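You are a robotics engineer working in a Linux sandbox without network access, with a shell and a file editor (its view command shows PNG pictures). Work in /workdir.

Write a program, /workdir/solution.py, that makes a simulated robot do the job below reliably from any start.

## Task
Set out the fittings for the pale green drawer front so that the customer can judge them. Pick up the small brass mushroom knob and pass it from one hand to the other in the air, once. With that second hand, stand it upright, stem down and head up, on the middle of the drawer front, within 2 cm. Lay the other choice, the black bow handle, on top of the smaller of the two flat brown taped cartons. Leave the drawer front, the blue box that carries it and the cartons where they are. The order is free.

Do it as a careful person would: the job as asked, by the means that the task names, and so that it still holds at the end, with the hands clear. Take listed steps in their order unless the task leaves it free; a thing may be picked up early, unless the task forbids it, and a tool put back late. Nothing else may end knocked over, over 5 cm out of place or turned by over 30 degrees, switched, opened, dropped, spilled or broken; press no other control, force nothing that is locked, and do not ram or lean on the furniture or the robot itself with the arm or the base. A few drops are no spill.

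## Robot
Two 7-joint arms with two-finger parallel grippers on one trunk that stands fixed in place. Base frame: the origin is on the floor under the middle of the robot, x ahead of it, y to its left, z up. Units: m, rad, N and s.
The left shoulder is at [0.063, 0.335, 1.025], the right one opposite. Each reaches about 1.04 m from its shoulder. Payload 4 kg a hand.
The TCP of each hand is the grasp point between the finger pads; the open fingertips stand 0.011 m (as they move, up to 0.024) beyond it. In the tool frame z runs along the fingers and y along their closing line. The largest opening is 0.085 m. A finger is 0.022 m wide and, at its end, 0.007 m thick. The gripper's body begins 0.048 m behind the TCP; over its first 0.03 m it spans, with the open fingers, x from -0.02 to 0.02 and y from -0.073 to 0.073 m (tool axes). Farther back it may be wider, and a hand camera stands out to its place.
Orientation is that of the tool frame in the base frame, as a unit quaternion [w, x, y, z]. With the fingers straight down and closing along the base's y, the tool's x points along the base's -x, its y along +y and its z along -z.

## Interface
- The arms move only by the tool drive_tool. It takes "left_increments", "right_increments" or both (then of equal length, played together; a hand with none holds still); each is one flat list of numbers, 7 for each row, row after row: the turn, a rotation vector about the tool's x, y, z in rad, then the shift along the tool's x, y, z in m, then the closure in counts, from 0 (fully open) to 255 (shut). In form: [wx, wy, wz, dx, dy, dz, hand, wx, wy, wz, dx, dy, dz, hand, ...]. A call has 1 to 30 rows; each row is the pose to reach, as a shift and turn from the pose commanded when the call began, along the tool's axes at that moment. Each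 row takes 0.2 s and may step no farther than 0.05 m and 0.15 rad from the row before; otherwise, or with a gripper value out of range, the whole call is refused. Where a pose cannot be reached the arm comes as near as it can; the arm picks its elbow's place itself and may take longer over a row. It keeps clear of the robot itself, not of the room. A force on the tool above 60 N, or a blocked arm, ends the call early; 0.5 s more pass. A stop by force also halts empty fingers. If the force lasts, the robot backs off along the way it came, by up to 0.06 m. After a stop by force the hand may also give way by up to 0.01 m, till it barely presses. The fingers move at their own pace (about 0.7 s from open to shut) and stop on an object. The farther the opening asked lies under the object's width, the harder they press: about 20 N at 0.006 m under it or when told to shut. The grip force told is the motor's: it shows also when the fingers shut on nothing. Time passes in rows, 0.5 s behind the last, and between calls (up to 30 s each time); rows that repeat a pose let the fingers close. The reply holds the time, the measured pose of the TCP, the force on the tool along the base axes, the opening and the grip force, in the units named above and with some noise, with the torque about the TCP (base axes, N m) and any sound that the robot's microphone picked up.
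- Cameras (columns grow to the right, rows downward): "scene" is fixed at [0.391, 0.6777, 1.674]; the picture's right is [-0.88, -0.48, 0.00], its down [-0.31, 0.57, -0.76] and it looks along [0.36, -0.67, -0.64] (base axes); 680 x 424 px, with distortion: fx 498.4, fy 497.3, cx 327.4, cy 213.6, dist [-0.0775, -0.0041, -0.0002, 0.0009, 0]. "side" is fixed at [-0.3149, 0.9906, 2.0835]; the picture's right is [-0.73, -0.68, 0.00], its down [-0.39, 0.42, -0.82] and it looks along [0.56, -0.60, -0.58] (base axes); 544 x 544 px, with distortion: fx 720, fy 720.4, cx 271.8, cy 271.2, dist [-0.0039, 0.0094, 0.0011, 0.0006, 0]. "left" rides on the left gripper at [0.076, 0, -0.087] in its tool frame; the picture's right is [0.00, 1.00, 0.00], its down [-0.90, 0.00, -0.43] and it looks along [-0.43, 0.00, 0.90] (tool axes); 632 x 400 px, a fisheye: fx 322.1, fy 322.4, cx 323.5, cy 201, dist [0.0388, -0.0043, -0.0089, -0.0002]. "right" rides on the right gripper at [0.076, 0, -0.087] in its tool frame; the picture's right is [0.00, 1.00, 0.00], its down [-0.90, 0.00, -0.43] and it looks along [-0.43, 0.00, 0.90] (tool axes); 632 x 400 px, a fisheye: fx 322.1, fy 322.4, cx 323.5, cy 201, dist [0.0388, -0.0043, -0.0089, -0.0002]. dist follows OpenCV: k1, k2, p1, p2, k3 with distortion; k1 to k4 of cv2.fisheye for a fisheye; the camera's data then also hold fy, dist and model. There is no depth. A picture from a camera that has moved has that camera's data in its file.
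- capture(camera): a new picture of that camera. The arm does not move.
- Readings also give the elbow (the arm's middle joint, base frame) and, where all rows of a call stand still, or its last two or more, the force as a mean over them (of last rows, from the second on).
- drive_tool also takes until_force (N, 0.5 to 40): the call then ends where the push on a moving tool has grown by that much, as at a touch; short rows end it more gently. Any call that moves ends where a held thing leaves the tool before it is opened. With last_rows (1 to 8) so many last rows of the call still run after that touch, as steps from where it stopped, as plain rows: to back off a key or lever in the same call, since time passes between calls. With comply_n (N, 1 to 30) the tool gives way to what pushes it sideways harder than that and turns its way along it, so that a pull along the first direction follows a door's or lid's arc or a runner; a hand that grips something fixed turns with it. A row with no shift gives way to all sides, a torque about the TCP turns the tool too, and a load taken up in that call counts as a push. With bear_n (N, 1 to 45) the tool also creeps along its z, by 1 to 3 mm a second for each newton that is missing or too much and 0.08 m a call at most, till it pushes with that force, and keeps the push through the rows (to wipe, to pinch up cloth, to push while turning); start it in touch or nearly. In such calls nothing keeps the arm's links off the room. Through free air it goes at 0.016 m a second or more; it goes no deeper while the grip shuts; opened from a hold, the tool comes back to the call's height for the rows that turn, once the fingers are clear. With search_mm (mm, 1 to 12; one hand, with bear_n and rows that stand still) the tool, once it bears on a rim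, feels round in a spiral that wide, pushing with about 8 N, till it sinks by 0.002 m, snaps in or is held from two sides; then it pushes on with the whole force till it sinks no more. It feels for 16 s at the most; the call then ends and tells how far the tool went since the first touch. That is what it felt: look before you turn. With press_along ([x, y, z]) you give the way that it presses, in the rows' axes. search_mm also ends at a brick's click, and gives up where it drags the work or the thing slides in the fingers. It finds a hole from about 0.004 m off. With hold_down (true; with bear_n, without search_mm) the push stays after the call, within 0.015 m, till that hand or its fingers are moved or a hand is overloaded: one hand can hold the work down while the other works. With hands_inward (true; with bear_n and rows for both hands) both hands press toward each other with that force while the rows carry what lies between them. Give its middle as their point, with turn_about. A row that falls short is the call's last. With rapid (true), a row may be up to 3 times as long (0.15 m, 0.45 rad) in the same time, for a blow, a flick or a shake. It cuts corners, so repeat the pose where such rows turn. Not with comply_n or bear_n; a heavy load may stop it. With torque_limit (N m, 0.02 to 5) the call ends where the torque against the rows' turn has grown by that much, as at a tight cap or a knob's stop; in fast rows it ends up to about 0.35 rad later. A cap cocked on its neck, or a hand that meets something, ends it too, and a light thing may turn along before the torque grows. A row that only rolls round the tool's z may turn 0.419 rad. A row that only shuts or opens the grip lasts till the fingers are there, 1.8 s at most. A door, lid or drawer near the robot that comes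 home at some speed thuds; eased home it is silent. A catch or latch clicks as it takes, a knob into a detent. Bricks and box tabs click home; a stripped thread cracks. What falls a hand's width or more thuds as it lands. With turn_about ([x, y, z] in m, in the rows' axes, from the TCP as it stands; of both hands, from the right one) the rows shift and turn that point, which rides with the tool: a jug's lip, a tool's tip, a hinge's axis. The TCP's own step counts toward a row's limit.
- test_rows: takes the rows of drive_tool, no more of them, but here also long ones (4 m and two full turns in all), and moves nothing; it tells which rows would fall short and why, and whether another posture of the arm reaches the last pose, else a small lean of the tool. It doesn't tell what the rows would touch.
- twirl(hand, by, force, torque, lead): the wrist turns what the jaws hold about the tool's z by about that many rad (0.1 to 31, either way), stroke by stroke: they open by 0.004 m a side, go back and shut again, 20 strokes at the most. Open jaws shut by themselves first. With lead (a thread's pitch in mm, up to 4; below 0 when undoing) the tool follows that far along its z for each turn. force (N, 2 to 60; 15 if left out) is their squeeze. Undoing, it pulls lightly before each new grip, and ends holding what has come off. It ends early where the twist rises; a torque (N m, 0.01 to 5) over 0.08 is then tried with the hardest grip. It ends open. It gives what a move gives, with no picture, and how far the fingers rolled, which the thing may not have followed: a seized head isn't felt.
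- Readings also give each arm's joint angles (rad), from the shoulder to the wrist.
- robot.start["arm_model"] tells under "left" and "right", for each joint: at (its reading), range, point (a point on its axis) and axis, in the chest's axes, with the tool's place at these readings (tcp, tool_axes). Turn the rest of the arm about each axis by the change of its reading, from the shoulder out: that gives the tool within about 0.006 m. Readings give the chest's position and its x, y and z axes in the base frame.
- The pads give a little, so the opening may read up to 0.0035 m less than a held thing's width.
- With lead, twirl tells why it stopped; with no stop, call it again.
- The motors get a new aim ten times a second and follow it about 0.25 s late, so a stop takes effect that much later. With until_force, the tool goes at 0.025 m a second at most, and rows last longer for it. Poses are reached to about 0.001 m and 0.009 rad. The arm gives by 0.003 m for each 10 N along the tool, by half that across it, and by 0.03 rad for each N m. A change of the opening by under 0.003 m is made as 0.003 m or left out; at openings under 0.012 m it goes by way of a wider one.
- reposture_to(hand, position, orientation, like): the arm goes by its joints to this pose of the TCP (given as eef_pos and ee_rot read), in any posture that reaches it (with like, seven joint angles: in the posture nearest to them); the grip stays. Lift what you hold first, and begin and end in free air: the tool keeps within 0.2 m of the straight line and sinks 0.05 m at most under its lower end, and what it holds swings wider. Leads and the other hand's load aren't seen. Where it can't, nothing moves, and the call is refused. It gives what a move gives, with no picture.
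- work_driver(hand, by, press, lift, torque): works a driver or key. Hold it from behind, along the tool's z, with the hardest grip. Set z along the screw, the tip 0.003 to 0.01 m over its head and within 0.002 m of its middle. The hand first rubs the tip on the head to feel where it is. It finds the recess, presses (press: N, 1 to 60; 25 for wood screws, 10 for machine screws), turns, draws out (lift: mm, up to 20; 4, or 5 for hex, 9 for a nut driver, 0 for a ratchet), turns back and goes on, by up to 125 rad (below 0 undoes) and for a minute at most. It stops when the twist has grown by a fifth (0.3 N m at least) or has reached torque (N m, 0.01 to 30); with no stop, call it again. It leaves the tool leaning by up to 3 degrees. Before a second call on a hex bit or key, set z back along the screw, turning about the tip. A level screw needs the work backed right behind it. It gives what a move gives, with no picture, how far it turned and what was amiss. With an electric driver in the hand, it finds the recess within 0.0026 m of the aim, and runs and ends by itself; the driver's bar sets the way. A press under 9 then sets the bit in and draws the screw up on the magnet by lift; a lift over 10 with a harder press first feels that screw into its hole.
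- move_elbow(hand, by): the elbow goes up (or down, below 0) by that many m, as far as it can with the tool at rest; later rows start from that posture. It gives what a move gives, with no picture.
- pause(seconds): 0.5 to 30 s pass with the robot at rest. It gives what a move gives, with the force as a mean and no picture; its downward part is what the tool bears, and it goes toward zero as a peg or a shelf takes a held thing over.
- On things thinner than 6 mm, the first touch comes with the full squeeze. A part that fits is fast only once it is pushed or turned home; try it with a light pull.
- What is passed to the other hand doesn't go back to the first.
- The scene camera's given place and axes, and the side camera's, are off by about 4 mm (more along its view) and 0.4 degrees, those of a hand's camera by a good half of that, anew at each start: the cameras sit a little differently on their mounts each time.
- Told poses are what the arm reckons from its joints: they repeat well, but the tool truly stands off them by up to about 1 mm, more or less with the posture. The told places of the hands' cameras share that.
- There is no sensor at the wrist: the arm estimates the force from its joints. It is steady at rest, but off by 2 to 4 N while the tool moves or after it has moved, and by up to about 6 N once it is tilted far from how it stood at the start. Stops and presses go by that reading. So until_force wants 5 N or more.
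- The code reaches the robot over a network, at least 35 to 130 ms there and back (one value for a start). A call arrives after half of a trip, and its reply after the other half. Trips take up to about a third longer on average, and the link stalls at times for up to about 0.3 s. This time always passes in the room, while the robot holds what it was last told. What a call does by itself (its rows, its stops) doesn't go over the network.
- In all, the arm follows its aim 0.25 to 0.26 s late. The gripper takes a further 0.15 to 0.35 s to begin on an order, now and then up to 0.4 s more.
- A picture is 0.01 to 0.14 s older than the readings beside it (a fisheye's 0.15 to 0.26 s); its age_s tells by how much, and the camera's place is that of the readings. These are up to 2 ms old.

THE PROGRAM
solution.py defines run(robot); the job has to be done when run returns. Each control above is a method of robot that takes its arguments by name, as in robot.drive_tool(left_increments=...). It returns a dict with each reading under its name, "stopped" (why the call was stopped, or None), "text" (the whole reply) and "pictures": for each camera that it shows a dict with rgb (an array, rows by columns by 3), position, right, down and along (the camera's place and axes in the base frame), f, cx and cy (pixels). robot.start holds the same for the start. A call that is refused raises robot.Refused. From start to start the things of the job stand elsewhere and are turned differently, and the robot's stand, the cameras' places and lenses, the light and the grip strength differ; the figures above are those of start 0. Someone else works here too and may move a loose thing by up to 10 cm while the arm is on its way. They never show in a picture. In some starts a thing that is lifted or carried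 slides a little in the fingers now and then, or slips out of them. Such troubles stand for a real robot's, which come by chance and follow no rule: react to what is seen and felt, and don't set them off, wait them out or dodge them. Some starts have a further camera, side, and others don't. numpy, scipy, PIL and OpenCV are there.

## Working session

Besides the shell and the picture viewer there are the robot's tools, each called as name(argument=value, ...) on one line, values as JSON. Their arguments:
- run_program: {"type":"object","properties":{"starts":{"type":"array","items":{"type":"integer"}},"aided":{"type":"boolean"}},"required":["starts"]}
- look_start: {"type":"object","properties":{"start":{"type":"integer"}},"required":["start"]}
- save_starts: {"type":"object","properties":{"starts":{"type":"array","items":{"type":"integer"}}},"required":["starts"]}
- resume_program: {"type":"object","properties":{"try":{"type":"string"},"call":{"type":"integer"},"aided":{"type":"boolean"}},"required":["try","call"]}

Start 0 reads:
clock: 0.0
left_eef_pos: [0.3416, 0.157, 1.1891]
left_ee_rot: [-0.001, 0.0, 1.0, 0.0]
left_ft_force: [0.0, 0.0, 0.0]
left_wrist_torque: [0.0, 0.0, 0.0]
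left_gripper_width: 0.0853
left_finger_force: 0.0
left_joint angles: [0.562, 0.049, 0.016, 1.351, -0.002, 1.742, 2.595]
left_elbow: [0.0811, 0.3229, 1.4451]
right_eef_pos: [0.339, -0.164, 1.189]
right_ee_rot: [0.0, 0.001, 1.0, 0.0]
right_ft_force: [0.0, 0.0, 0.0]
right_wrist_torque: [0.0, 0.0, 0.0]
right_gripper_width: 0.0853
right_finger_force: 0.1
right_joint angles: [0.492, 0.037, -0.042, 1.365, 0.002, 1.742, 2.606]
right_elbow: [0.0759, -0.3279, 1.445]
chest position: [0.0, 0.0, 1.0247]
chest axes: [[1.0, -0.0002, 0.0], [0.0002, 1.0, 0.0], [0.0, 0.0, 1.0]]
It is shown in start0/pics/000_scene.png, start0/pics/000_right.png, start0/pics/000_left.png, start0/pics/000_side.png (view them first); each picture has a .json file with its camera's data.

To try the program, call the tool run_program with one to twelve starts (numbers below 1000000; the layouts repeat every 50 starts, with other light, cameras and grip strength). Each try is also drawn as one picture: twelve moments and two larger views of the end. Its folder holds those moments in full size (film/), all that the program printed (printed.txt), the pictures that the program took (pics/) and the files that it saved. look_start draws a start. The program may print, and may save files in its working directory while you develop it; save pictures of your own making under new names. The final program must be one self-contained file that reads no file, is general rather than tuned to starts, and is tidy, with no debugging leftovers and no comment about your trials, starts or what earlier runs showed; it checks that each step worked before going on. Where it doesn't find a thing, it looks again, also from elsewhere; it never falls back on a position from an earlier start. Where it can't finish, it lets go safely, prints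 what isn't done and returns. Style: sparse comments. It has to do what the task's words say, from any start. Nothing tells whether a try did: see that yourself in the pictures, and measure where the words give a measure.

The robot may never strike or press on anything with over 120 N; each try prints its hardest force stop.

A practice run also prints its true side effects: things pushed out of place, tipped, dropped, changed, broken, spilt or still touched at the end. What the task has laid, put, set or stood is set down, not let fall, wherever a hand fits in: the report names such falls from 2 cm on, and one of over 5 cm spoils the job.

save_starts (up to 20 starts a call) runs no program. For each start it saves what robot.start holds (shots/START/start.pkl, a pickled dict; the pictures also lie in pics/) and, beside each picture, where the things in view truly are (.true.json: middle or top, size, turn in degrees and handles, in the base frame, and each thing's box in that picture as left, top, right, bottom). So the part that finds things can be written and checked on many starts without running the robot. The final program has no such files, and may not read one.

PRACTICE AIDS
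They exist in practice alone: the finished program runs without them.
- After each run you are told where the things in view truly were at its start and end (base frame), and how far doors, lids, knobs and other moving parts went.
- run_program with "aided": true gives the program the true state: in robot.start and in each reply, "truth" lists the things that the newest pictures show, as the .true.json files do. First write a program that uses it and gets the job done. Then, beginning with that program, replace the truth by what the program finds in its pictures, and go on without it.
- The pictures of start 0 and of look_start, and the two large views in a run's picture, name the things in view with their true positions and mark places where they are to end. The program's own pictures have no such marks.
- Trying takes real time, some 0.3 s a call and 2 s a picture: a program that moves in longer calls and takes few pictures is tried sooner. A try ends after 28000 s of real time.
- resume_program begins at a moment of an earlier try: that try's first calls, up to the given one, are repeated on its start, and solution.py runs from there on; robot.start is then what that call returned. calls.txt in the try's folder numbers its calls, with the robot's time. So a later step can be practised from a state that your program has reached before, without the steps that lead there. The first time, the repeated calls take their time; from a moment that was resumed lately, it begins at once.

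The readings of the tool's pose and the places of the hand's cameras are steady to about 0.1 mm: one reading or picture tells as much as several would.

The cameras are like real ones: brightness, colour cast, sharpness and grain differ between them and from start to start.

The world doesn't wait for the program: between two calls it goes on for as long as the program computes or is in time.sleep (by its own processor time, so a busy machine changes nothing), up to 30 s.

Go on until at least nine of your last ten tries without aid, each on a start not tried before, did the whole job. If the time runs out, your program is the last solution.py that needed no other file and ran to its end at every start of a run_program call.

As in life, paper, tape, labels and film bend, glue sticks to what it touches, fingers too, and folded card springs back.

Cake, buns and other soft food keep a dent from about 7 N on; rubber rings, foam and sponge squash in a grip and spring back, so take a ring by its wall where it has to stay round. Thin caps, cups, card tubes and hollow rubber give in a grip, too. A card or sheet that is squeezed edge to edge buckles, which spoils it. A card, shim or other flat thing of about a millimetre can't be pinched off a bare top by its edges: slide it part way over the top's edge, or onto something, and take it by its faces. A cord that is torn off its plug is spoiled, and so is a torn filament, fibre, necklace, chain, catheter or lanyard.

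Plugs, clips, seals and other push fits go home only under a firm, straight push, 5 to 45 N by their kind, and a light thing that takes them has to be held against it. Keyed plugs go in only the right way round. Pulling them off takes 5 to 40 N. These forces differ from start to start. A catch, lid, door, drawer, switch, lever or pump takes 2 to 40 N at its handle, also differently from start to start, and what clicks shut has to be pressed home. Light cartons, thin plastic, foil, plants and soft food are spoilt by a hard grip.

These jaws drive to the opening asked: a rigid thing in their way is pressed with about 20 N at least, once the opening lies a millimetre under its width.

```bash
cd /workdir; ls -laR . | head -50; cat start0/pics/*.json; nproc; free -g; python3 -c "import numpy, scipy, cv2, PIL; print(numpy.__version__, scipy.__version__, cv2.__version__, PIL.__version__)"; python3 --version; pip list 2>/dev/null
```

```text
.:
total 16
drwxr-xr-x  4 agent agent 4096 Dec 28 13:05 .
drwxr-xr-x 22 root  root  4096 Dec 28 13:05 ..
drwxr-xr-x  2 agent agent 4096 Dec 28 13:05 pics
drwxr-xr-x  3 agent agent 4096 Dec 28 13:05 start0

./pics:
total 8
drwxr-xr-x 2 agent agent 4096 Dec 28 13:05 .
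drwxr-xr-x 4 agent agent 4096 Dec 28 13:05 ..

./start0:
total 12
drwxr-xr-x 3 agent agent 4096 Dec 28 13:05 .
drwxr-xr-x 4 agent agent 4096 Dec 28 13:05 ..
drwxr-xr-x 2 agent agent 4096 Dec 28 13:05 pics

./start0/pics:
total 1316
drwxr-xr-x 2 agent agent   4096 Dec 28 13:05 .
drwxr-xr-x 3 agent agent   4096 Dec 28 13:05 ..
-rw-r--r-- 1 agent agent    270 Jan  1  1970 000_left.json
-rw-r--r-- 1 agent agent 324486 Jan  1  1970 000_left.png
-rw-r--r-- 1 agent agent    273 Jan  1  1970 000_right.json
-rw-r--r-- 1 agent agent 267323 Jan  1  1970 000_right.png
-rw-r--r-- 1 agent agent    277 Jan  1  1970 000_scene.json
-rw-r--r-- 1 agent agent 342117 Jan  1  1970 000_scene.png
-rw-r--r-- 1 agent agent    277 Jan  1  1970 000_side.json
-rw-r--r-- 1 agent agent 380617 Jan  1  1970 000_side.png
{"position": [0.2664, 0.1558, 1.2761], "right": [0.0005, 1.0, 0.0007], "down": [0.903, -0.0008, 0.4297], "along": [0.4297, 0.0004, -0.903], "f": 322.1, "cx": 323.5, "cy": 201.0, "fy": 322.4, "dist": [0.0388, -0.0043, -0.0089, -0.0002], "model": "fisheye", "age_s": 0.18}{"position": [0.2633, -0.1635, 1.2754], "right": [0.002, 1.0, -0.0002], "down": [0.9023, -0.0017, 0.431], "along": [0.431, -0.0011, -0.9023], "f": 322.1, "cx": 323.5, "cy": 201.0, "fy": 322.4, "dist": [0.0388, -0.0043, -0.0089, -0.0002], "model": "fisheye", "age_s": 0.244}{"position": [0.391, 0.6777, 1.674], "right": [-0.8793, -0.4763, 0.0], "down": [-0.3069, 0.5666, -0.7647], "along": [0.3642, -0.6724, -0.6443], "f": 498.4, "cx": 327.4, "cy": 213.6, "fy": 497.3, "dist": [-0.0775, -0.0041, -0.0002, 0.0009, 0], "model": "radial", "age_s": 0.089}{"position": [-0.3149, 0.9906, 2.0835], "right": [-0.7324, -0.6809, 0.0], "down": [-0.3918, 0.4214, -0.8179], "along": [0.5569, -0.599, -0.5754], "f": 720.0, "cx": 271.8, "cy": 271.2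, "fy": 720.4, "dist": [-0.0039, 0.0094, 0.0011, 0.0006, 0], "model": "radial", "age_s": 0.098}2
               total        used        free      shared  buff/cache   available
Mem:               3           0           3           0           0           3
Swap:              0           0           0
2.3.5 1.16.1 4.12.0 12.3.0
Python 3.13.15
```

View /workdir/start0/pics/000_scene.png

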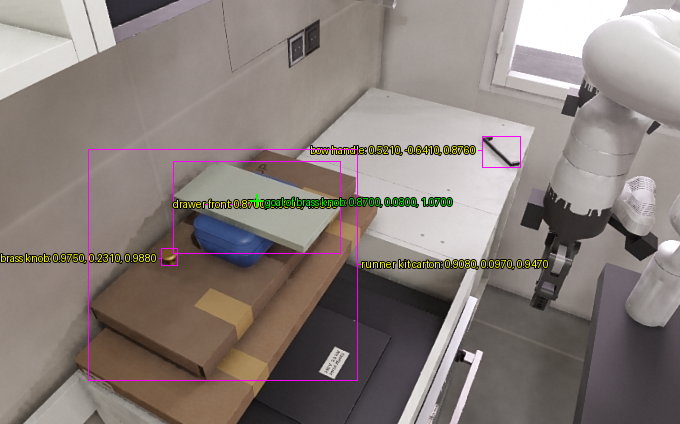

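View /workdir/start0/pics/000_right.png

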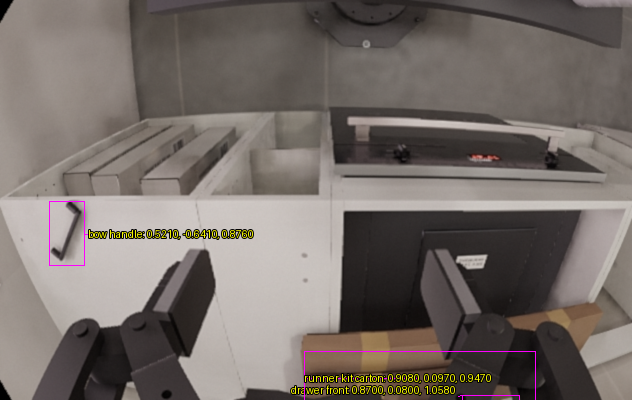

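View /workdir/start0/pics/000_left.png

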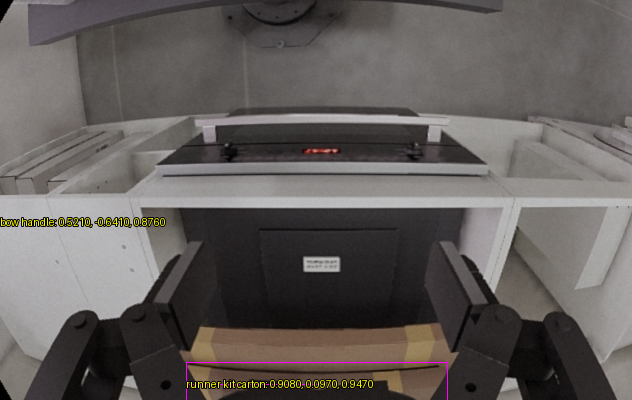

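View /workdir/start0/pics/000_side.png

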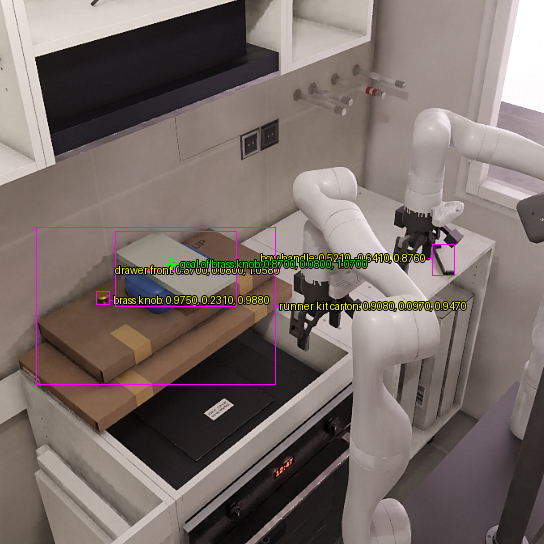

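save_starts(starts=[0,1,2,3,4,5,6,7,8,9,10,11,12,13,14,15,16,17,18,19])

```text
shots/0: start.pkl, pics/000_scene.true.json, pics/000_right.true.json, pics/000_left.true.json, pics/000_side.true.json
shots/1: start.pkl, pics/000_scene.true.json, pics/000_right.true.json, pics/000_left.true.json, pics/000_side.true.json
shots/2: start.pkl, pics/000_scene.true.json, pics/000_right.true.json, pics/000_left.true.json, pics/000_side.true.json
shots/3: start.pkl, pics/000_scene.true.json, pics/000_right.true.json, pics/000_left.true.json, pics/000_side.true.json
shots/4: start.pkl, pics/000_scene.true.json, pics/000_right.true.json, pics/000_left.true.json, pics/000_side.true.json
shots/5: start.pkl, pics/000_scene.true.json, pics/000_right.true.json, pics/000_left.true.json, pics/000_side.true.json
shots/6: start.pkl, pics/000_scene.true.json, pics/000_right.true.json, pics/000_left.true.json, pics/000_side.true.json
shots/7: start.pkl, pics/000_scene.true.json, pics/000_right.true.json, pics/000_left.true.json, pics/000_side.true.json
shots/8: start.pkl, pics/000_scene.true.json, pics/000_right.true.json, pics/000_left.true.json, pics/000_side.true.json
shots/9: start.pkl, pics/000_scene.true.json, pics/000_right.true.json, pics/000_left.true.json, pics/000_side.true.json
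shots/10: start.pkl, pics/000_scene.true.json, pics/000_right.true.json, pics/000_left.true.json, pics/000_side.true.json
shots/11: start.pkl, pics/000_scene.true.json, pics/000_right.true.json, pics/000_left.true.json, pics/000_side.true.json
shots/12: start.pkl, pics/000_scene.true.json, pics/000_right.true.json, pics/000_left.true.json, pics/000_side.true.json
shots/13: start.pkl, pics/000_scene.true.json, pics/000_right.true.json, pics/000_left.true.json, pics/000_side.true.json
shots/14: start.pkl, pics/000_scene.true.json, pics/000_right.true.json, pics/000_left.true.json, pics/000_side.true.json
shots/15: start.pkl, pics/000_scene.true.json, pics/000_right.true.json, pics/000_left.true.json, pics/000_side.true.json
shots/16: start.pkl, pics/000_scene.true.json, pics/000_right.true.json, pics/000_left.true.json, pics/000_side.true.json
shots/17: start.pkl, pics/000_scene.true.json, pics/000_right.true.json, pics/000_left.true.json, pics/000_side.true.json
shots/18: start.pkl, pics/000_scene.true.json, pics/000_right.true.json, pics/000_left.true.json, pics/000_side.true.json
shots/19: start.pkl, pics/000_scene.true.json, pics/000_right.true.json, pics/000_left.true.json, pics/000_side.true.json
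```

```bash
cd /workdir; ls -R shots/0 shots/1; cat shots/0/pics/000_scene.true.json; echo; python3 -c "
import pickle, numpy as np
s=pickle.load(open('shots/0/start.pkl','rb'))
def show(d,ind=0):
    for k,v in d.items():
        if isinstance(v,dict):
            print(' '*ind+str(k)+':'); show(v,ind+2)
        elif isinstance(v,np.ndarray) and v.size>20: print(' '*ind+str(k),v.shape,v.dtype)
        else: print(' '*ind+str(k),repr(v))
show(s)
"
```

```text
shots/0:
pics
start.pkl

shots/0/pics:
000_left.json
000_left.png
000_left.true.json
000_right.json
000_right.png
000_right.true.json
000_scene.json
000_scene.png
000_scene.true.json
000_side.json
000_side.png
000_side.true.json

shots/1:
pics
start.pkl

shots/1/pics:
000_left.json
000_left.png
000_left.true.json
000_right.json
000_right.png
000_right.true.json
000_scene.json
000_scene.png
000_scene.true.json
000_side.json
000_side.png
000_side.true.json
{"time_s": 0.0, "things": [{"name": "brass knob", "centre": [0.975, 0.231, 0.988], "size": [0.031, 0.031, 0.026], "yaw": -159.0, "tilt": 0, "foot_top_z": [0.975, 1.001], "box": [161, 248, 177, 265]}, {"name": "drawer front", "centre": [0.87, 0.08, 1.058], "size": [0.3, 0.14, 0.018], "yaw": 0.0, "tilt": 0, "foot_top_z": [1.049, 1.067], "box": [173, 161, 340, 253]}, {"name": "bow handle", "centre": [0.521, -0.641, 0.876], "size": [0.15, 0.032, 0.012], "yaw": 137.0, "tilt": 0, "foot_top_z": [0.87, 0.882], "box": [482, 136, 520, 167]}, {"name": "runner kit carton", "centre": [0.908, 0.097, 0.947], "size": [0.58, 0.262, 0.055], "yaw": -90.0, "tilt": 0, "foot_top_z": [0.92, 0.975], "box": [88, 149, 357, 380]}]}
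stopped None
text 'clock: 0.0\nleft_eef_pos: [0.3416, 0.157, 1.1891]\nleft_ee_rot: [-0.001, 0.0, 1.0, 0.0]\nleft_ft_force: [0.0, 0.0, 0.0]\nleft_wrist_torque: [0.0, 0.0, 0.0]\nleft_gripper_width: 0.0853\nleft_finger_force: 0.0\nleft_joint angles: [0.562, 0.049, 0.016, 1.351, -0.002, 1.742, 2.595]\nleft_elbow: [0.0811, 0.3229, 1.4451]\nright_eef_pos: [0.339, -0.164, 1.189]\nright_ee_rot: [0.0, 0.001, 1.0, 0.0]\nright_ft_force: [0.0, 0.0, 0.0]\nright_wrist_torque: [0.0, 0.0, 0.0]\nright_gripper_width: 0.0853\nright_finger_force: 0.1\nright_joint angles: [0.492, 0.037, -0.042, 1.365, 0.002, 1.742, 2.606]\nright_elbow: [0.0759, -0.3279, 1.445]\nchest position: [0.0, 0.0, 1.0247]\nchest axes: [[1.0, -0.0002, 0.0], [0.0002, 1.0, 0.0], [0.0, 0.0, 1.0]]'
clock 0.0
left_eef_pos [0.3416, 0.157, 1.1891]
left_ee_rot [-0.001, 0.0, 1.0, 0.0]
left_ft_force [0.0, 0.0, 0.0]
left_wrist_torque [0.0, 0.0, 0.0]
left_gripper_width 0.0853
left_finger_force 0.0
left_joint angles [0.562, 0.049, 0.016, 1.351, -0.002, 1.742, 2.595]
left_elbow [0.0811, 0.3229, 1.4451]
right_eef_pos [0.339, -0.164, 1.189]
right_ee_rot [0.0, 0.001, 1.0, 0.0]
right_ft_force [0.0, 0.0, 0.0]
right_wrist_torque [0.0, 0.0, 0.0]
right_gripper_width 0.0853
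right_finger_force 0.1
right_joint angles [0.492, 0.037, -0.042, 1.365, 0.002, 1.742, 2.606]
right_elbow [0.0759, -0.3279, 1.445]
chest position [0.0, 0.0, 1.0247]
chest axes [[1.0, -0.0002, 0.0], [0.0002, 1.0, 0.0], [0.0, 0.0, 1.0]]
pictures:
  scene:
    position array([0.391 , 0.6777, 1.674 ])
    right array([-0.8793, -0.4763,  0.    ])
    down array([-0.3069,  0.5666, -0.7647])
    along array([ 0.3642, -0.6724, -0.6443])
    f 498.4
    cx 327.4
    cy 213.6
    fy 497.3
    dist array([-0.0775, -0.0041, -0.0002,  0.0009,  0.    ])
    model 'radial'
    age_s 0.089
    rgb (424, 680, 3) uint8
  right:
    position array([ 0.2633, -0.1635,  1.2754])
    right array([ 2.e-03,  1.e+00, -2.e-04])
    down array([ 0.9023, -0.0017,  0.431 ])
    along array([ 0.431 , -0.0011, -0.9023])
    f 322.1
    cx 323.5
    cy 201.0
    fy 322.4
    dist array([ 0.0388, -0.0043, -0.0089, -0.0002])
    model 'fisheye'
    age_s 0.244
    rgb (400, 632, 3) uint8
  left:
    position array([0.2664, 0.1558, 1.2761])
    right array([5.e-04, 1.e+00, 7.e-04])
    down array([ 9.030e-01, -8.000e-04,  4.297e-01])
    along array([ 4.297e-01,  4.000e-04, -9.030e-01])
    f 322.1
    cx 323.5
    cy 201.0
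    fy 322.4
    dist array([ 0.0388, -0.0043, -0.0089, -0.0002])
    model 'fisheye'
    age_s 0.18
    rgb (400, 632, 3) uint8
  side:
    position array([-0.3149,  0.9906,  2.0835])
    right array([-0.7324, -0.6809,  0.    ])
    down array([-0.3918,  0.4214, -0.8179])
    along array([ 0.5569, -0.599 , -0.5754])
    f 720.0
    cx 271.8
    cy 271.2
    fy 720.4
    dist array([-0.0039,  0.0094,  0.0011,  0.0006,  0.    ])
    model 'radial'
    age_s 0.098
    rgb (544, 544, 3) uint8
arm_model:
  left:
    at [0.56165, 0.04957, 0.01623, 1.35019, -0.00122, 1.74271, 2.59513]
    range [[-3.05433, 3.05433], [-2.19911, 2.19911], [-3.05433, 3.05433], [0.03491, 2.53073], [-3.05433, 3.05433], [-2.04204, 2.04204], [-3.05433, 3.05433]]
    point [[0.06, 0.33, -0.1284], [0.0629, 0.3345, 0.0], [0.0751, 0.3344, 0.2101], [0.0806, 0.3234, 0.4202], [0.2528, 0.2114, 0.4557], [0.342, 0.1571, 0.4738], [0.3417, 0.1569, 0.3063]]
    axis [[0.0, 0.0, -1.0], [0.5325, 0.8464, 0.0], [0.0419, -0.0264, 0.9988], [0.5187, 0.8549, 0.0008], [0.8424, -0.5113, 0.1703], [0.5189, 0.8548, -0.0005], [-0.0009, 0.0, -1.0]]
    slides [False, False, False, False, False, False, False]
    tcp [0.3416, 0.1569, 0.1643]
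    tool_axes [[-1.0, -0.0009, 0.0009], [-0.0009, 1.0, 0.0], [-0.0009, 0.0, -1.0]]
  right:
    at [0.49306, 0.03648, -0.04276, 1.36397, 0.00227, 1.74131, 2.60543]
    range [[-3.05433, 3.05433], [-2.19911, 2.19911], [-3.05433, 3.05433], [0.03491, 2.53073], [-3.05433, 3.05433], [-2.04204, 2.04204], [-3.05433, 3.05433]]
    point [[0.06, -0.33, -0.1284], [0.0625, -0.3347, 0.0], [0.0723, -0.3367, 0.2102], [0.0759, -0.3276, 0.4205], [0.2493, -0.2173, 0.4558], [0.339, -0.1639, 0.4738], [0.3389, -0.1639, 0.3063]]
    axis [[0.0, 0.0, 1.0], [-0.4733, 0.8809, 0.0], [-0.0322, -0.0173, -0.9993], [-0.5104, 0.8599, 0.0016], [-0.8476, -0.5028, -0.1694], [-0.5101, 0.8601, -0.0007], [-0.0001, 0.0008, 1.0]]
    slides [False, False, False, False, False, False, False]
    tcp [0.3389, -0.164, 0.1643]
    tool_axes [[-1.0, 0.0009, -0.0001], [0.0009, 1.0, -0.0008], [0.0001, -0.0008, -1.0]]
```

save_starts(starts=[20,21,22,23,24,25,26,27,28,29])

```text
shots/20: start.pkl, pics/000_scene.true.json, pics/000_right.true.json, pics/000_left.true.json, pics/000_side.true.json
shots/21: start.pkl, pics/000_scene.true.json, pics/000_right.true.json, pics/000_left.true.json, pics/000_side.true.json
shots/22: start.pkl, pics/000_scene.true.json, pics/000_right.true.json, pics/000_left.true.json, pics/000_side.true.json
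shots/23: start.pkl, pics/000_scene.true.json, pics/000_right.true.json, pics/000_left.true.json, pics/000_side.true.json
shots/24: start.pkl, pics/000_scene.true.json, pics/000_right.true.json, pics/000_left.true.json, pics/000_side.true.json
shots/25: start.pkl, pics/000_scene.true.json, pics/000_right.true.json, pics/000_left.true.json, pics/000_side.true.json
shots/26: start.pkl, pics/000_scene.true.json, pics/000_right.true.json, pics/000_left.true.json, pics/000_side.true.json
shots/27: start.pkl, pics/000_scene.true.json, pics/000_right.true.json, pics/000_left.true.json, pics/000_side.true.json
shots/28: start.pkl, pics/000_scene.true.json, pics/000_right.true.json, pics/000_left.true.json, pics/000_side.true.json
shots/29: start.pkl, pics/000_scene.true.json, pics/000_right.true.json, pics/000_left.true.json, pics/000_side.true.json
```

```bash
cd /workdir; mkdir -p work; cat > work/summ.py <<'E'
import pickle, json, glob, numpy as np, os
for i in sorted(int(x) for x in os.listdir('shots')):
    s=pickle.load(open(f'shots/{i}/start.pkl','rb'))
    th={}
    for f in glob.glob(f'shots/{i}/pics/*.true.json'):
        for t in json.load(open(f))['things']:
            th.setdefault(t['name'],dict(t,cams=[]))['cams'].append(f.split('_')[-1].split('.')[0][:2])
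    print(i, list(s['pictures']), s['pictures']['scene']['position'], s['pictures']['scene']['rgb'].shape, s['pictures']['scene']['f'], s['left_eef_pos'], s['right_eef_pos'], s['chest position'])
    for n,t in sorted(th.items()):
        print('    ',n,t['centre'],t['size'],t['yaw'],t['tilt'],t['foot_top_z'],t['cams'])
E
python3 work/summ.py
```

```text
0 ['scene', 'right', 'left', 'side'] [0.391  0.6777 1.674 ] (424, 680, 3) 498.4 [0.3416, 0.157, 1.1891] [0.339, -0.164, 1.189] [0.0, 0.0, 1.0247]
     bow handle [0.521, -0.641, 0.876] [0.15, 0.032, 0.012] 137.0 0 [0.87, 0.882] ['si', 'sc', 'ri', 'le']
     brass knob [0.975, 0.231, 0.988] [0.031, 0.031, 0.026] -159.0 0 [0.975, 1.001] ['si', 'sc', 'ri', 'le']
     drawer front [0.87, 0.08, 1.058] [0.3, 0.14, 0.018] 0.0 0 [1.049, 1.067] ['si', 'sc', 'ri', 'le']
     runner kit carton [0.908, 0.097, 0.947] [0.58, 0.262, 0.055] -90.0 0 [0.92, 0.975] ['si', 'sc', 'ri', 'le']
1 ['scene', 'right', 'left', 'side'] [-0.0318  0.6052  1.8301] (424, 680, 3) 549.2 [0.2716, 0.6093, 1.2125] [0.3632, -0.0972, 1.1893] [0.0001, -0.0002, 1.0246]
     bow handle [0.749, -0.508, 0.876] [0.15, 0.032, 0.012] -175.0 0 [0.87, 0.882] ['si', 'sc', 'ri', 'le']
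     brass knob [0.808, 0.469, 0.988] [0.031, 0.031, 0.026] -35.0 0 [0.975, 1.001] ['si', 'sc', 'ri', 'le']
     drawer front [0.77, 0.28, 1.058] [0.3, 0.14, 0.018] 0.0 0 [1.049, 1.067] ['si', 'sc', 'ri', 'le']
     runner kit carton [0.808, 0.297, 0.947] [0.58, 0.262, 0.055] -90.0 0 [0.92, 0.975] ['si', 'sc', 'ri', 'le']
2 ['scene', 'right', 'left', 'side'] [ 0.1594 -0.577   1.632 ] (424, 680, 3) 413.4 [0.3308, 0.1779, 1.2094] [0.3697, -0.0695, 1.1892] [0.0, -0.0001, 1.0249]
     bow handle [0.497, -0.231, 0.876] [0.15, 0.032, 0.012] -50.0 0 [0.87, 0.882] ['si', 'sc', 'ri', 'le']
     brass knob [0.884, 0.346, 0.988] [0.031, 0.031, 0.026] -161.0 0 [0.975, 1.001] ['si', 'sc', 'ri', 'le']
     drawer front [0.82, 0.13, 1.058] [0.3, 0.14, 0.018] 0.0 0 [1.049, 1.067] ['si', 'sc', 'ri', 'le']
     runner kit carton [0.858, 0.147, 0.947] [0.58, 0.262, 0.055] -90.0 0 [0.92, 0.975] ['si', 'sc', 'ri', 'le']
3 ['scene', 'right', 'left', 'side'] [0.4106 0.7762 1.6269] (424, 680, 3) 486.9 [0.3389, 0.1629, 1.189] [0.3429, -0.1541, 1.1889] [-0.0001, 0.0001, 1.0247]
     bow handle [0.765, -0.482, 0.876] [0.15, 0.032, 0.012] 148.0 0 [0.87, 0.882] ['si', 'sc', 'ri', 'le']
     brass knob [0.892, 0.28, 0.988] [0.031, 0.031, 0.026] 12.0 0 [0.975, 1.001] ['si', 'sc', 'ri', 'le']
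     drawer front [0.82, 0.13, 1.058] [0.3, 0.14, 0.018] 0.0 0 [1.049, 1.067] ['si', 'sc', 'ri', 'le']
     runner kit carton [0.858, 0.147, 0.947] [0.58, 0.262, 0.055] -90.0 0 [0.92, 0.975] ['si', 'sc', 'ri', 'le']
4 ['scene', 'right', 'left', 'side'] [0.1828 0.4625 2.0606] (424, 680, 3) 549.2 [0.3099, 0.5758, 1.2193] [0.3573, -0.1179, 1.2245] [0.0001, 0.0001, 1.0249]
     bow handle [0.646, -0.671, 0.876] [0.15, 0.032, 0.012] 147.0 0 [0.87, 0.882] ['si', 'sc', 'ri', 'le']
     brass knob [0.902, 0.366, 0.988] [0.031, 0.031, 0.026] 143.0 0 [0.975, 1.001] ['si', 'sc', 'ri', 'le']
     drawer front [0.87, 0.18, 1.058] [0.3, 0.14, 0.018] 0.0 0 [1.049, 1.067] ['si', 'sc', 'ri', 'le']
     runner kit carton [0.908, 0.197, 0.947] [0.58, 0.262, 0.055] -90.0 0 [0.92, 0.975] ['si', 'sc', 'ri', 'le']
5 ['scene', 'right', 'left', 'side'] [ 0.1449 -0.6945  1.7822] (424, 680, 3) 498.6 [0.3464, 0.1471, 1.2136] [0.3407, -0.1596, 1.2122] [0.0, -0.0001, 1.0246]
     bow handle [0.798, -0.582, 0.876] [0.15, 0.032, 0.012] -62.0 0 [0.87, 0.882] ['si', 'sc', 'ri', 'le']
     brass knob [0.795, 0.246, 0.988] [0.031, 0.031, 0.026] 98.0 0 [0.975, 1.001] ['si', 'sc', 'ri', 'le']
     drawer front [0.87, 0.08, 1.058] [0.3, 0.14, 0.018] 0.0 0 [1.049, 1.067] ['si', 'sc', 'ri', 'le']
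     runner kit carton [0.908, 0.097, 0.947] [0.58, 0.262, 0.055] -90.0 0 [0.92, 0.975] ['si', 'sc', 'ri', 'le']
6 ['scene', 'right', 'left', 'side'] [0.4276 0.8249 1.7573] (424, 680, 3) 412.5 [0.349, 0.5273, 1.1892] [0.3312, -0.1785, 1.1889] [0.0, -0.0001, 1.0248]
     bow handle [0.576, -0.727, 0.876] [0.15, 0.032, 0.012] 30.0 0 [0.87, 0.882] ['si', 'sc', 'ri', 'le']
     brass knob [0.958, 0.152, 0.988] [0.031, 0.031, 0.026] 91.0 0 [0.975, 1.001] ['si', 'sc', 'ri', 'le']
     drawer front [0.82, 0.03, 1.058] [0.3, 0.14, 0.018] 0.0 0 [1.049, 1.067] ['si', 'sc', 'ri', 'le']
     runner kit carton [0.858, 0.047, 0.947] [0.58, 0.262, 0.055] -90.0 0 [0.92, 0.975] ['si', 'sc', 'ri', 'le']
7 ['scene', 'right', 'left', 'side'] [0.2198 0.7721 1.8326] (424, 680, 3) 549.2 [0.2786, 0.6046, 1.2209] [0.3573, -0.1192, 1.1891] [-0.0001, -0.0, 1.0249]
     bow handle [0.639, -0.359, 0.876] [0.15, 0.032, 0.012] -175.0 0 [0.87, 0.882] ['si', 'sc', 'ri', 'le']
     brass knob [0.763, 0.422, 0.988] [0.031, 0.031, 0.026] 9.0 0 [0.975, 1.001] ['si', 'sc', 'ri', 'le']
     drawer front [0.82, 0.18, 1.058] [0.3, 0.14, 0.018] 0.0 0 [1.049, 1.067] ['si', 'sc', 'ri', 'le']
     runner kit carton [0.858, 0.197, 0.947] [0.58, 0.262, 0.055] -90.0 0 [0.92, 0.975] ['si', 'sc', 'ri', 'le']
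8 ['scene', 'right', 'left', 'side'] [0.2345 0.9064 2.1856] (424, 680, 3) 549.2 [0.3215, 0.5629, 1.1894] [0.3504, -0.137, 1.1888] [0.0002, 0.0001, 1.0249]
     bow handle [0.568, -0.634, 0.876] [0.15, 0.032, 0.012] 147.0 0 [0.87, 0.882] ['si', 'sc', 'ri', 'le']
     brass knob [0.803, 0.268, 0.988] [0.031, 0.031, 0.026] 161.0 0 [0.975, 1.001] ['si', 'sc', 'ri', 'le']
     drawer front [0.82, 0.13, 1.058] [0.3, 0.14, 0.018] 0.0 0 [1.049, 1.067] ['si', 'sc', 'ri', 'le']
     runner kit carton [0.858, 0.147, 0.947] [0.58, 0.262, 0.055] -90.0 0 [0.92, 0.975] ['si', 'sc', 'ri', 'le']
9 ['scene', 'right', 'left', 'side'] [0.1869 0.6192 1.9205] (424, 680, 3) 549.2 [0.3073, 0.5778, 1.1897] [0.3505, -0.1372, 1.2174] [0.0002, 0.0001, 1.0248]
     bow handle [0.746, -0.507, 0.876] [0.15, 0.032, 0.012] 51.0 0 [0.87, 0.882] ['si', 'sc', 'ri', 'le']
     brass knob [0.855, 0.34, 0.988] [0.031, 0.031, 0.026] 82.0 0 [0.975, 1.001] ['si', 'sc', 'ri', 'le']
     drawer front [0.82, 0.13, 1.058] [0.3, 0.14, 0.018] 0.0 0 [1.049, 1.067] ['si', 'sc', 'ri', 'le']
     runner kit carton [0.858, 0.147, 0.947] [0.58, 0.262, 0.055] -90.0 0 [0.92, 0.975] ['si', 'sc', 'ri', 'le']
10 ['scene', 'right', 'left', 'side'] [ 0.236  -0.4842  1.8812] (424, 680, 3) 406.0 [0.3387, 0.1626, 1.1894] [0.3468, -0.1453, 1.1898] [-0.0001, -0.0002, 1.0249]
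     bow handle [0.687, -0.489, 0.876] [0.15, 0.032, 0.012] -136.0 0 [0.87, 0.882] ['si', 'sc', 'ri', 'le']
     brass knob [0.765, 0.249, 0.988] [0.031, 0.031, 0.026] -41.0 0 [0.975, 1.001] ['si', 'sc', 'ri', 'le']
     drawer front [0.82, 0.08, 1.058] [0.3, 0.14, 0.018] 0.0 0 [1.049, 1.067] ['si', 'sc', 'ri', 'le']
     runner kit carton [0.858, 0.097, 0.947] [0.58, 0.262, 0.055] -90.0 0 [0.92, 0.975] ['si', 'sc', 'ri', 'le']
11 ['scene', 'right', 'left', 'side'] [0.5704 0.887  1.6208] (424, 680, 3) 427.9 [0.3718, 0.2699, 1.1892] [0.3644, -0.0934, 1.1887] [0.0001, 0.0001, 1.0249]
     bow handle [0.646, -0.505, 0.876] [0.15, 0.032, 0.012] 151.0 0 [0.87, 0.882] ['si', 'sc', 'ri', 'le']
     brass knob [0.946, 0.454, 0.988] [0.031, 0.031, 0.026] -177.0 0 [0.975, 1.001] ['si', 'sc', 'ri', 'le']
     drawer front [0.82, 0.23, 1.058] [0.3, 0.14, 0.018] 0.0 0 [1.049, 1.067] ['si', 'sc', 'ri', 'le']
     runner kit carton [0.858, 0.247, 0.947] [0.58, 0.262, 0.055] -90.0 0 [0.92, 0.975] ['si', 'sc', 'ri', 'le']
12 ['scene', 'right', 'left', 'side'] [0.0704 0.525  1.9341] (424, 680, 3) 549.2 [0.2601, 0.6125, 1.1896] [0.3658, -0.0868, 1.1887] [-0.0001, -0.0001, 1.0247]
     bow handle [0.817, -0.353, 0.876] [0.15, 0.032, 0.012] 95.0 0 [0.87, 0.882] ['si', 'sc', 'ri', 'le']
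     brass knob [0.875, 0.509, 0.988] [0.031, 0.031, 0.026] -160.0 0 [0.975, 1.001] ['si', 'sc', 'ri', 'le']
     drawer front [0.77, 0.28, 1.058] [0.3, 0.14, 0.018] 0.0 0 [1.049, 1.067] ['si', 'sc', 'ri', 'le']
     runner kit carton [0.808, 0.297, 0.947] [0.58, 0.262, 0.055] -90.0 0 [0.92, 0.975] ['si', 'sc', 'ri', 'le']
13 ['scene', 'right', 'left', 'side'] [0.3982 0.8559 1.7642] (424, 680, 3) 421.7 [0.321, 0.563, 1.1889] [0.326, -0.1876, 1.2249] [0.0002, 0.0, 1.0247]
     bow handle [0.676, -0.547, 0.876] [0.15, 0.032, 0.012] 72.0 0 [0.87, 0.882] ['si', 'sc', 'ri', 'le']
     brass knob [0.784, 0.285, 0.988] [0.031, 0.031, 0.026] 6.0 0 [0.975, 1.001] ['si', 'sc', 'ri', 'le']
     drawer front [0.82, 0.08, 1.058] [0.3, 0.14, 0.018] 0.0 0 [1.049, 1.067] ['si', 'sc', 'ri', 'le']
     runner kit carton [0.858, 0.097, 0.947] [0.58, 0.262, 0.055] -90.0 0 [0.92, 0.975] ['si', 'sc', 'ri', 'le']
14 ['scene', 'right', 'left', 'side'] [0.5401 0.9    1.6363] (424, 680, 3) 493.3 [0.3419, 0.1569, 1.1889] [0.3657, -0.0863, 1.1896] [-0.0, -0.0001, 1.0247]
     bow handle [0.545, -0.357, 0.876] [0.15, 0.032, 0.012] -15.0 0 [0.87, 0.882] ['si', 'sc', 'ri', 'le']
     brass knob [0.931, 0.334, 0.988] [0.031, 0.031, 0.026] 40.0 0 [0.975, 1.001] ['si', 'sc', 'ri', 'le']
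     drawer front [0.82, 0.18, 1.058] [0.3, 0.14, 0.018] 0.0 0 [1.049, 1.067] ['si', 'sc', 'ri', 'le']
     runner kit carton [0.858, 0.197, 0.947] [0.58, 0.262, 0.055] -90.0 0 [0.92, 0.975] ['si', 'sc', 'ri', 'le']
15 ['scene', 'right', 'left', 'side'] [0.2007 0.9712 2.0922] (424, 680, 3) 496.3 [0.3256, 0.5581, 1.1889] [0.3395, -0.162, 1.2166] [-0.0002, 0.0001, 1.0248]
     bow handle [0.693, -0.642, 0.876] [0.15, 0.032, 0.012] 6.0 0 [0.87, 0.882] ['si', 'sc', 'ri', 'le']
     brass knob [0.796, 0.333, 0.988] [0.031, 0.031, 0.026] -171.0 0 [0.975, 1.001] ['si', 'sc', 'ri', 'le']
     drawer front [0.77, 0.08, 1.058] [0.3, 0.14, 0.018] 0.0 0 [1.049, 1.067] ['si', 'sc', 'ri', 'le']
     runner kit carton [0.808, 0.097, 0.947] [0.58, 0.262, 0.055] -90.0 0 [0.92, 0.975] ['si', 'sc', 'ri', 'le']
16 ['scene', 'right', 'left', 'side'] [0.3876 0.8257 1.8712] (424, 680, 3) 415.1 [0.2702, 0.6089, 1.1891] [0.3706, -0.0621, 1.1889] [-0.0002, -0.0, 1.0249]
     bow handle [0.511, -0.58, 0.876] [0.15, 0.032, 0.012] 165.0 0 [0.87, 0.882] ['si', 'sc', 'ri', 'le']
     brass knob [0.856, 0.488, 0.988] [0.031, 0.031, 0.026] -25.0 0 [0.975, 1.001] ['si', 'sc', 'ri', 'le']
     drawer front [0.77, 0.28, 1.058] [0.3, 0.14, 0.018] 0.0 0 [1.049, 1.067] ['si', 'sc', 'ri', 'le']
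     runner kit carton [0.808, 0.297, 0.947] [0.58, 0.262, 0.055] -90.0 0 [0.92, 0.975] ['si', 'sc', 'ri', 'le']
17 ['scene', 'right', 'left', 'side'] [ 0.1966 -0.5263  1.8434] (424, 680, 3) 376.6 [0.3534, 0.1292, 1.1887] [0.3352, -0.1709, 1.1897] [-0.0001, -0.0001, 1.0248]
     bow handle [0.66, -0.563, 0.876] [0.15, 0.032, 0.012] -3.0 0 [0.87, 0.882] ['si', 'sc', 'ri', 'le']
     brass knob [0.968, 0.243, 0.988] [0.031, 0.031, 0.026] -46.0 0 [0.975, 1.001] ['si', 'sc', 'ri', 'le']
     drawer front [0.82, 0.03, 1.058] [0.3, 0.14, 0.018] 0.0 0 [1.049, 1.067] ['si', 'sc', 'ri', 'le']
     runner kit carton [0.858, 0.047, 0.947] [0.58, 0.262, 0.055] -90.0 0 [0.92, 0.975] ['si', 'sc', 'ri', 'le']
18 ['scene', 'right', 'left', 'side'] [ 0.2075 -0.568   2.0437] (424, 680, 3) 398.0 [0.3278, 0.5547, 1.1891] [0.3272, -0.1857, 1.2324] [0.0, -0.0, 1.0247]
     bow handle [0.616, -0.609, 0.876] [0.15, 0.032, 0.012] 112.0 0 [0.87, 0.882] ['si', 'sc', 'ri', 'le']
     brass knob [0.839, 0.24, 0.988] [0.031, 0.031, 0.026] 100.0 0 [0.975, 1.001] ['si', 'sc', 'ri', 'le']
     drawer front [0.87, 0.08, 1.058] [0.3, 0.14, 0.018] 0.0 0 [1.049, 1.067] ['si', 'sc', 'ri', 'le']
     runner kit carton [0.908, 0.097, 0.947] [0.58, 0.262, 0.055] -90.0 0 [0.92, 0.975] ['si', 'sc', 'ri', 'le']
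19 ['scene', 'right', 'left', 'side'] [ 0.1013 -0.6033  1.9381] (424, 680, 3) 364.8 [0.3305, 0.5521, 1.1891] [0.3456, -0.1487, 1.1892] [-0.0001, -0.0, 1.0248]
     bow handle [0.486, -0.597, 0.876] [0.15, 0.032, 0.012] -43.0 0 [0.87, 0.882] ['si', 'sc', 'ri', 'le']
     brass knob [0.847, 0.225, 0.988] [0.031, 0.031, 0.026] -115.0 0 [0.975, 1.001] ['si', 'sc', 'ri', 'le']
     drawer front [0.82, 0.08, 1.058] [0.3, 0.14, 0.018] 0.0 0 [1.049, 1.067] ['si', 'sc', 'ri', 'le']
     runner kit carton [0.858, 0.097, 0.947] [0.58, 0.262, 0.055] -90.0 0 [0.92, 0.975] ['si', 'sc', 'ri', 'le']
20 ['scene', 'right', 'left', 'side'] [-0.1536  1.2391  2.2769] (424, 680, 3) 549.2 [0.3046, 0.5798, 1.1895] [0.3611, -0.106, 1.189] [0.0, 0.0, 1.0247]
     bow handle [0.489, -0.602, 0.876] [0.15, 0.032, 0.012] 68.0 0 [0.87, 0.882] ['si', 'sc', 'ri', 'le']
     brass knob [0.93, 0.357, 0.988] [0.031, 0.031, 0.026] 110.0 0 [0.975, 1.001] ['si', 'sc', 'ri', 'le']
     drawer front [0.82, 0.18, 1.058] [0.3, 0.14, 0.018] 0.0 0 [1.049, 1.067] ['si', 'sc', 'ri', 'le']
     runner kit carton [0.858, 0.197, 0.947] [0.58, 0.262, 0.055] -90.0 0 [0.92, 0.975] ['si', 'sc', 'ri', 'le']
21 ['scene', 'right', 'left', 'side'] [-0.0764 -0.7222  1.6847] (424, 680, 3) 444.5 [0.3171, 0.5676, 1.1887] [0.3473, -0.1445, 1.1891] [0.0001, 0.0001, 1.0249]
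     bow handle [0.598, -0.576, 0.876] [0.15, 0.032, 0.012] -105.0 0 [0.87, 0.882] ['si', 'sc', 'ri', 'le']
     brass knob [0.907, 0.37, 0.988] [0.031, 0.031, 0.026] -62.0 0 [0.975, 1.001] ['si', 'sc', 'ri', 'le']
     drawer front [0.77, 0.08, 1.058] [0.3, 0.14, 0.018] 0.0 0 [1.049, 1.067] ['si', 'sc', 'ri', 'le']
     runner kit carton [0.808, 0.097, 0.947] [0.58, 0.262, 0.055] -90.0 0 [0.92, 0.975] ['si', 'sc', 'ri', 'le']
22 ['scene', 'right', 'left', 'side'] [0.0533 0.9499 1.9718] (424, 680, 3) 549.2 [0.3277, 0.1829, 1.1889] [0.3659, -0.0868, 1.1893] [-0.0, -0.0002, 1.0248]
     bow handle [0.914, -0.366, 0.876] [0.15, 0.032, 0.012] -156.0 0 [0.87, 0.882] ['si', 'sc', 'ri', 'le']
     brass knob [0.805, 0.34, 0.988] [0.031, 0.031, 0.026] 105.0 0 [0.975, 1.001] ['si', 'sc', 'ri', 'le']
     drawer front [0.82, 0.18, 1.058] [0.3, 0.14, 0.018] 0.0 0 [1.049, 1.067] ['si', 'sc', 'ri', 'le']
     runner kit carton [0.858, 0.197, 0.947] [0.58, 0.262, 0.055] -90.0 0 [0.92, 0.975] ['si', 'sc', 'ri', 'le']
23 ['scene', 'right', 'left', 'side'] [0.0073 0.511  1.9327] (424, 680, 3) 549.2 [0.2559, 0.6203, 1.1888] [0.372, -0.0567, 1.2195] [-0.0001, 0.0001, 1.0248]
     bow handle [0.775, -0.466, 0.876] [0.15, 0.032, 0.012] -128.0 0 [0.87, 0.882] ['si', 'sc', 'ri', 'le']
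     brass knob [0.776, 0.51, 0.988] [0.031, 0.031, 0.026] -10.0 0 [0.975, 1.001] ['si', 'sc', 'ri', 'le']
     drawer front [0.82, 0.33, 1.058] [0.3, 0.14, 0.018] 0.0 0 [1.049, 1.067] ['si', 'sc', 'ri', 'le']
     runner kit carton [0.858, 0.347, 0.947] [0.58, 0.262, 0.055] -90.0 0 [0.92, 0.975] ['si', 'sc', 'ri', 'le']
24 ['scene', 'right', 'left', 'side'] [0.3902 0.5622 1.7295] (424, 680, 3) 464.1 [0.3561, 0.1212, 1.189] [0.3785, -0.2607, 1.189] [0.0, -0.0, 1.0247]
     bow handle [0.658, -0.624, 0.876] [0.15, 0.032, 0.012] 99.0 0 [0.87, 0.882] ['si', 'sc', 'ri', 'le']
     brass knob [0.97, 0.113, 0.988] [0.031, 0.031, 0.026] -69.0 0 [0.975, 1.001] ['si', 'sc', 'ri', 'le']
     drawer front [0.82, 0.03, 1.058] [0.3, 0.14, 0.018] 0.0 0 [1.049, 1.067] ['si', 'sc', 'ri', 'le']
     runner kit carton [0.858, 0.047, 0.947] [0.58, 0.262, 0.055] -90.0 0 [0.92, 0.975] ['si', 'sc', 'ri', 'le']
25 ['scene', 'right', 'left', 'side'] [0.2441 0.4711 1.841 ] (424, 680, 3) 549.2 [0.3508, 0.1356, 1.189] [0.3529, -0.1293, 1.1892] [-0.0001, -0.0, 1.0248]
     bow handle [0.814, -0.342, 0.876] [0.15, 0.032, 0.012] 171.0 0 [0.87, 0.882] ['si', 'sc', 'ri', 'le']
     brass knob [0.952, 0.252, 0.988] [0.031, 0.031, 0.026] -116.0 0 [0.975, 1.001] ['si', 'sc', 'ri', 'le']
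     drawer front [0.82, 0.13, 1.058] [0.3, 0.14, 0.018] 0.0 0 [1.049, 1.067] ['si', 'sc', 'ri', 'le']
     runner kit carton [0.858, 0.147, 0.947] [0.58, 0.262, 0.055] -90.0 0 [0.92, 0.975] ['si', 'sc', 'ri', 'le']
26 ['scene', 'right', 'left', 'side'] [0.4026 0.5752 1.7781] (424, 680, 3) 549.2 [0.3461, 0.1499, 1.1889] [0.3465, -0.1463, 1.1885] [0.0, 0.0001, 1.0246]
     bow handle [0.494, -0.323, 0.876] [0.15, 0.032, 0.012] 68.0 0 [0.87, 0.882] ['si', 'sc', 'ri', 'le']
     brass knob [0.912, 0.305, 0.988] [0.031, 0.031, 0.026] -148.0 0 [0.975, 1.001] ['si', 'sc', 'ri', 'le']
     drawer front [0.82, 0.03, 1.058] [0.3, 0.14, 0.018] 0.0 0 [1.049, 1.067] ['si', 'sc', 'ri', 'le']
     runner kit carton [0.858, 0.047, 0.947] [0.58, 0.262, 0.055] -90.0 0 [0.92, 0.975] ['si', 'sc', 'ri', 'le']
27 ['scene', 'right', 'left', 'side'] [ 0.2267 -0.6401  1.7178] (424, 680, 3) 377.5 [0.34, 0.1611, 1.189] [0.3425, -0.1568, 1.189] [0.0001, -0.0001, 1.0247]
     bow handle [0.579, -0.445, 0.876] [0.15, 0.032, 0.012] 159.0 0 [0.87, 0.882] ['si', 'sc', 'ri', 'le']
     brass knob [0.911, 0.31, 0.988] [0.031, 0.031, 0.026] 23.0 0 [0.975, 1.001] ['si', 'sc', 'ri', 'le']
     drawer front [0.77, 0.08, 1.058] [0.3, 0.14, 0.018] 0.0 0 [1.049, 1.067] ['si', 'sc', 'ri', 'le']
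     runner kit carton [0.808, 0.097, 0.947] [0.58, 0.262, 0.055] -90.0 0 [0.92, 0.975] ['si', 'sc', 'ri', 'le']
28 ['scene', 'right', 'left', 'side'] [ 0.0392 -0.7745  1.7851] (424, 680, 3) 436.3 [0.3095, 0.5759, 1.1889] [0.3557, -0.1231, 1.1895] [-0.0001, 0.0001, 1.0246]
     bow handle [0.616, -0.602, 0.876] [0.15, 0.032, 0.012] 68.0 0 [0.87, 0.882] ['si', 'sc', 'ri', 'le']
     brass knob [0.847, 0.406, 0.988] [0.031, 0.031, 0.026] -123.0 0 [0.975, 1.001] ['si', 'sc', 'ri', 'le']
     drawer front [0.82, 0.13, 1.058] [0.3, 0.14, 0.018] 0.0 0 [1.049, 1.067] ['si', 'sc', 'ri', 'le']
     runner kit carton [0.858, 0.147, 0.947] [0.58, 0.262, 0.055] -90.0 0 [0.92, 0.975] ['si', 'sc', 'ri', 'le']
29 ['scene', 'right', 'left', 'side'] [0.8598 0.2337 1.6854] (424, 680, 3) 503.3 [0.3703, -0.0648, 1.1897] [0.3301, -0.4316, 1.1889] [0.0, -0.0001, 1.0247]
     bow handle [0.014, -0.87, 0.876] [0.15, 0.032, 0.012] -21.0 0 [0.87, 0.882] ['si', 'sc', 'ri', 'le']
     brass knob [0.963, -0.394, 0.988] [0.031, 0.031, 0.026] -95.0 0 [0.975, 1.001] ['si', 'sc', 'ri', 'le']
     drawer front [0.672, -0.488, 1.058] [0.3, 0.14, 0.018] -45.0 0 [1.049, 1.067] ['si', 'sc', 'ri', 'le']
     lunch box [0.686, -0.502, 0.996] [0.21, 0.138, 0.043] -135.0 0 [0.975, 1.018] ['si', 'sc', 'ri', 'le']Traceback (most recent call last):
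  File "/workdir/work/summ.py", line 10, in <module>
    print('    ',n,t['centre'],t['size'],t['yaw'],t['tilt'],t['foot_top_z'],t['cams'])
                               ~^^^^^^^^
KeyError: 'size'
```

```bash
cd /workdir; cat > work/mont.py <<'E'
import sys, cv2, numpy as np
def mont(ims, cols, out, size=None):
    if size is None: size=(max(i.shape[1] for i in ims),max(i.shape[0] for i in ims))
    W,H=size
    rows=(len(ims)+cols-1)//cols
    M=np.zeros((rows*H,cols*W,3),np.uint8)
    for k,im in enumerate(ims):
        s=min(W/im.shape[1],H/im.shape[0])
        if s!=1: im=cv2.resize(im,None,fx=s,fy=s,interpolation=cv2.INTER_AREA if s<1 else cv2.INTER_CUBIC)
        im=im[:H,:W]
        M[(k//cols)*H:(k//cols)*H+im.shape[0],(k%cols)*W:(k%cols)*W+im.shape[1]]=im
    cv2.imwrite(out,M)
if __name__=='__main__':
    out=sys.argv[1]; cols=int(sys.argv[2])
    ims=[]
    for f in sys.argv[3:]:
        im=cv2.imread(f); cv2.putText(im,f[-32:],(5,15),0,0.5,(0,255,255),1); ims.append(im)
    mont(ims,cols,out)
E
python3 work/mont.py work/m1.png 3 shots/{1,2,3,4,5,6,7,8,9}/pics/000_scene.png
```

```text
(no output)
```

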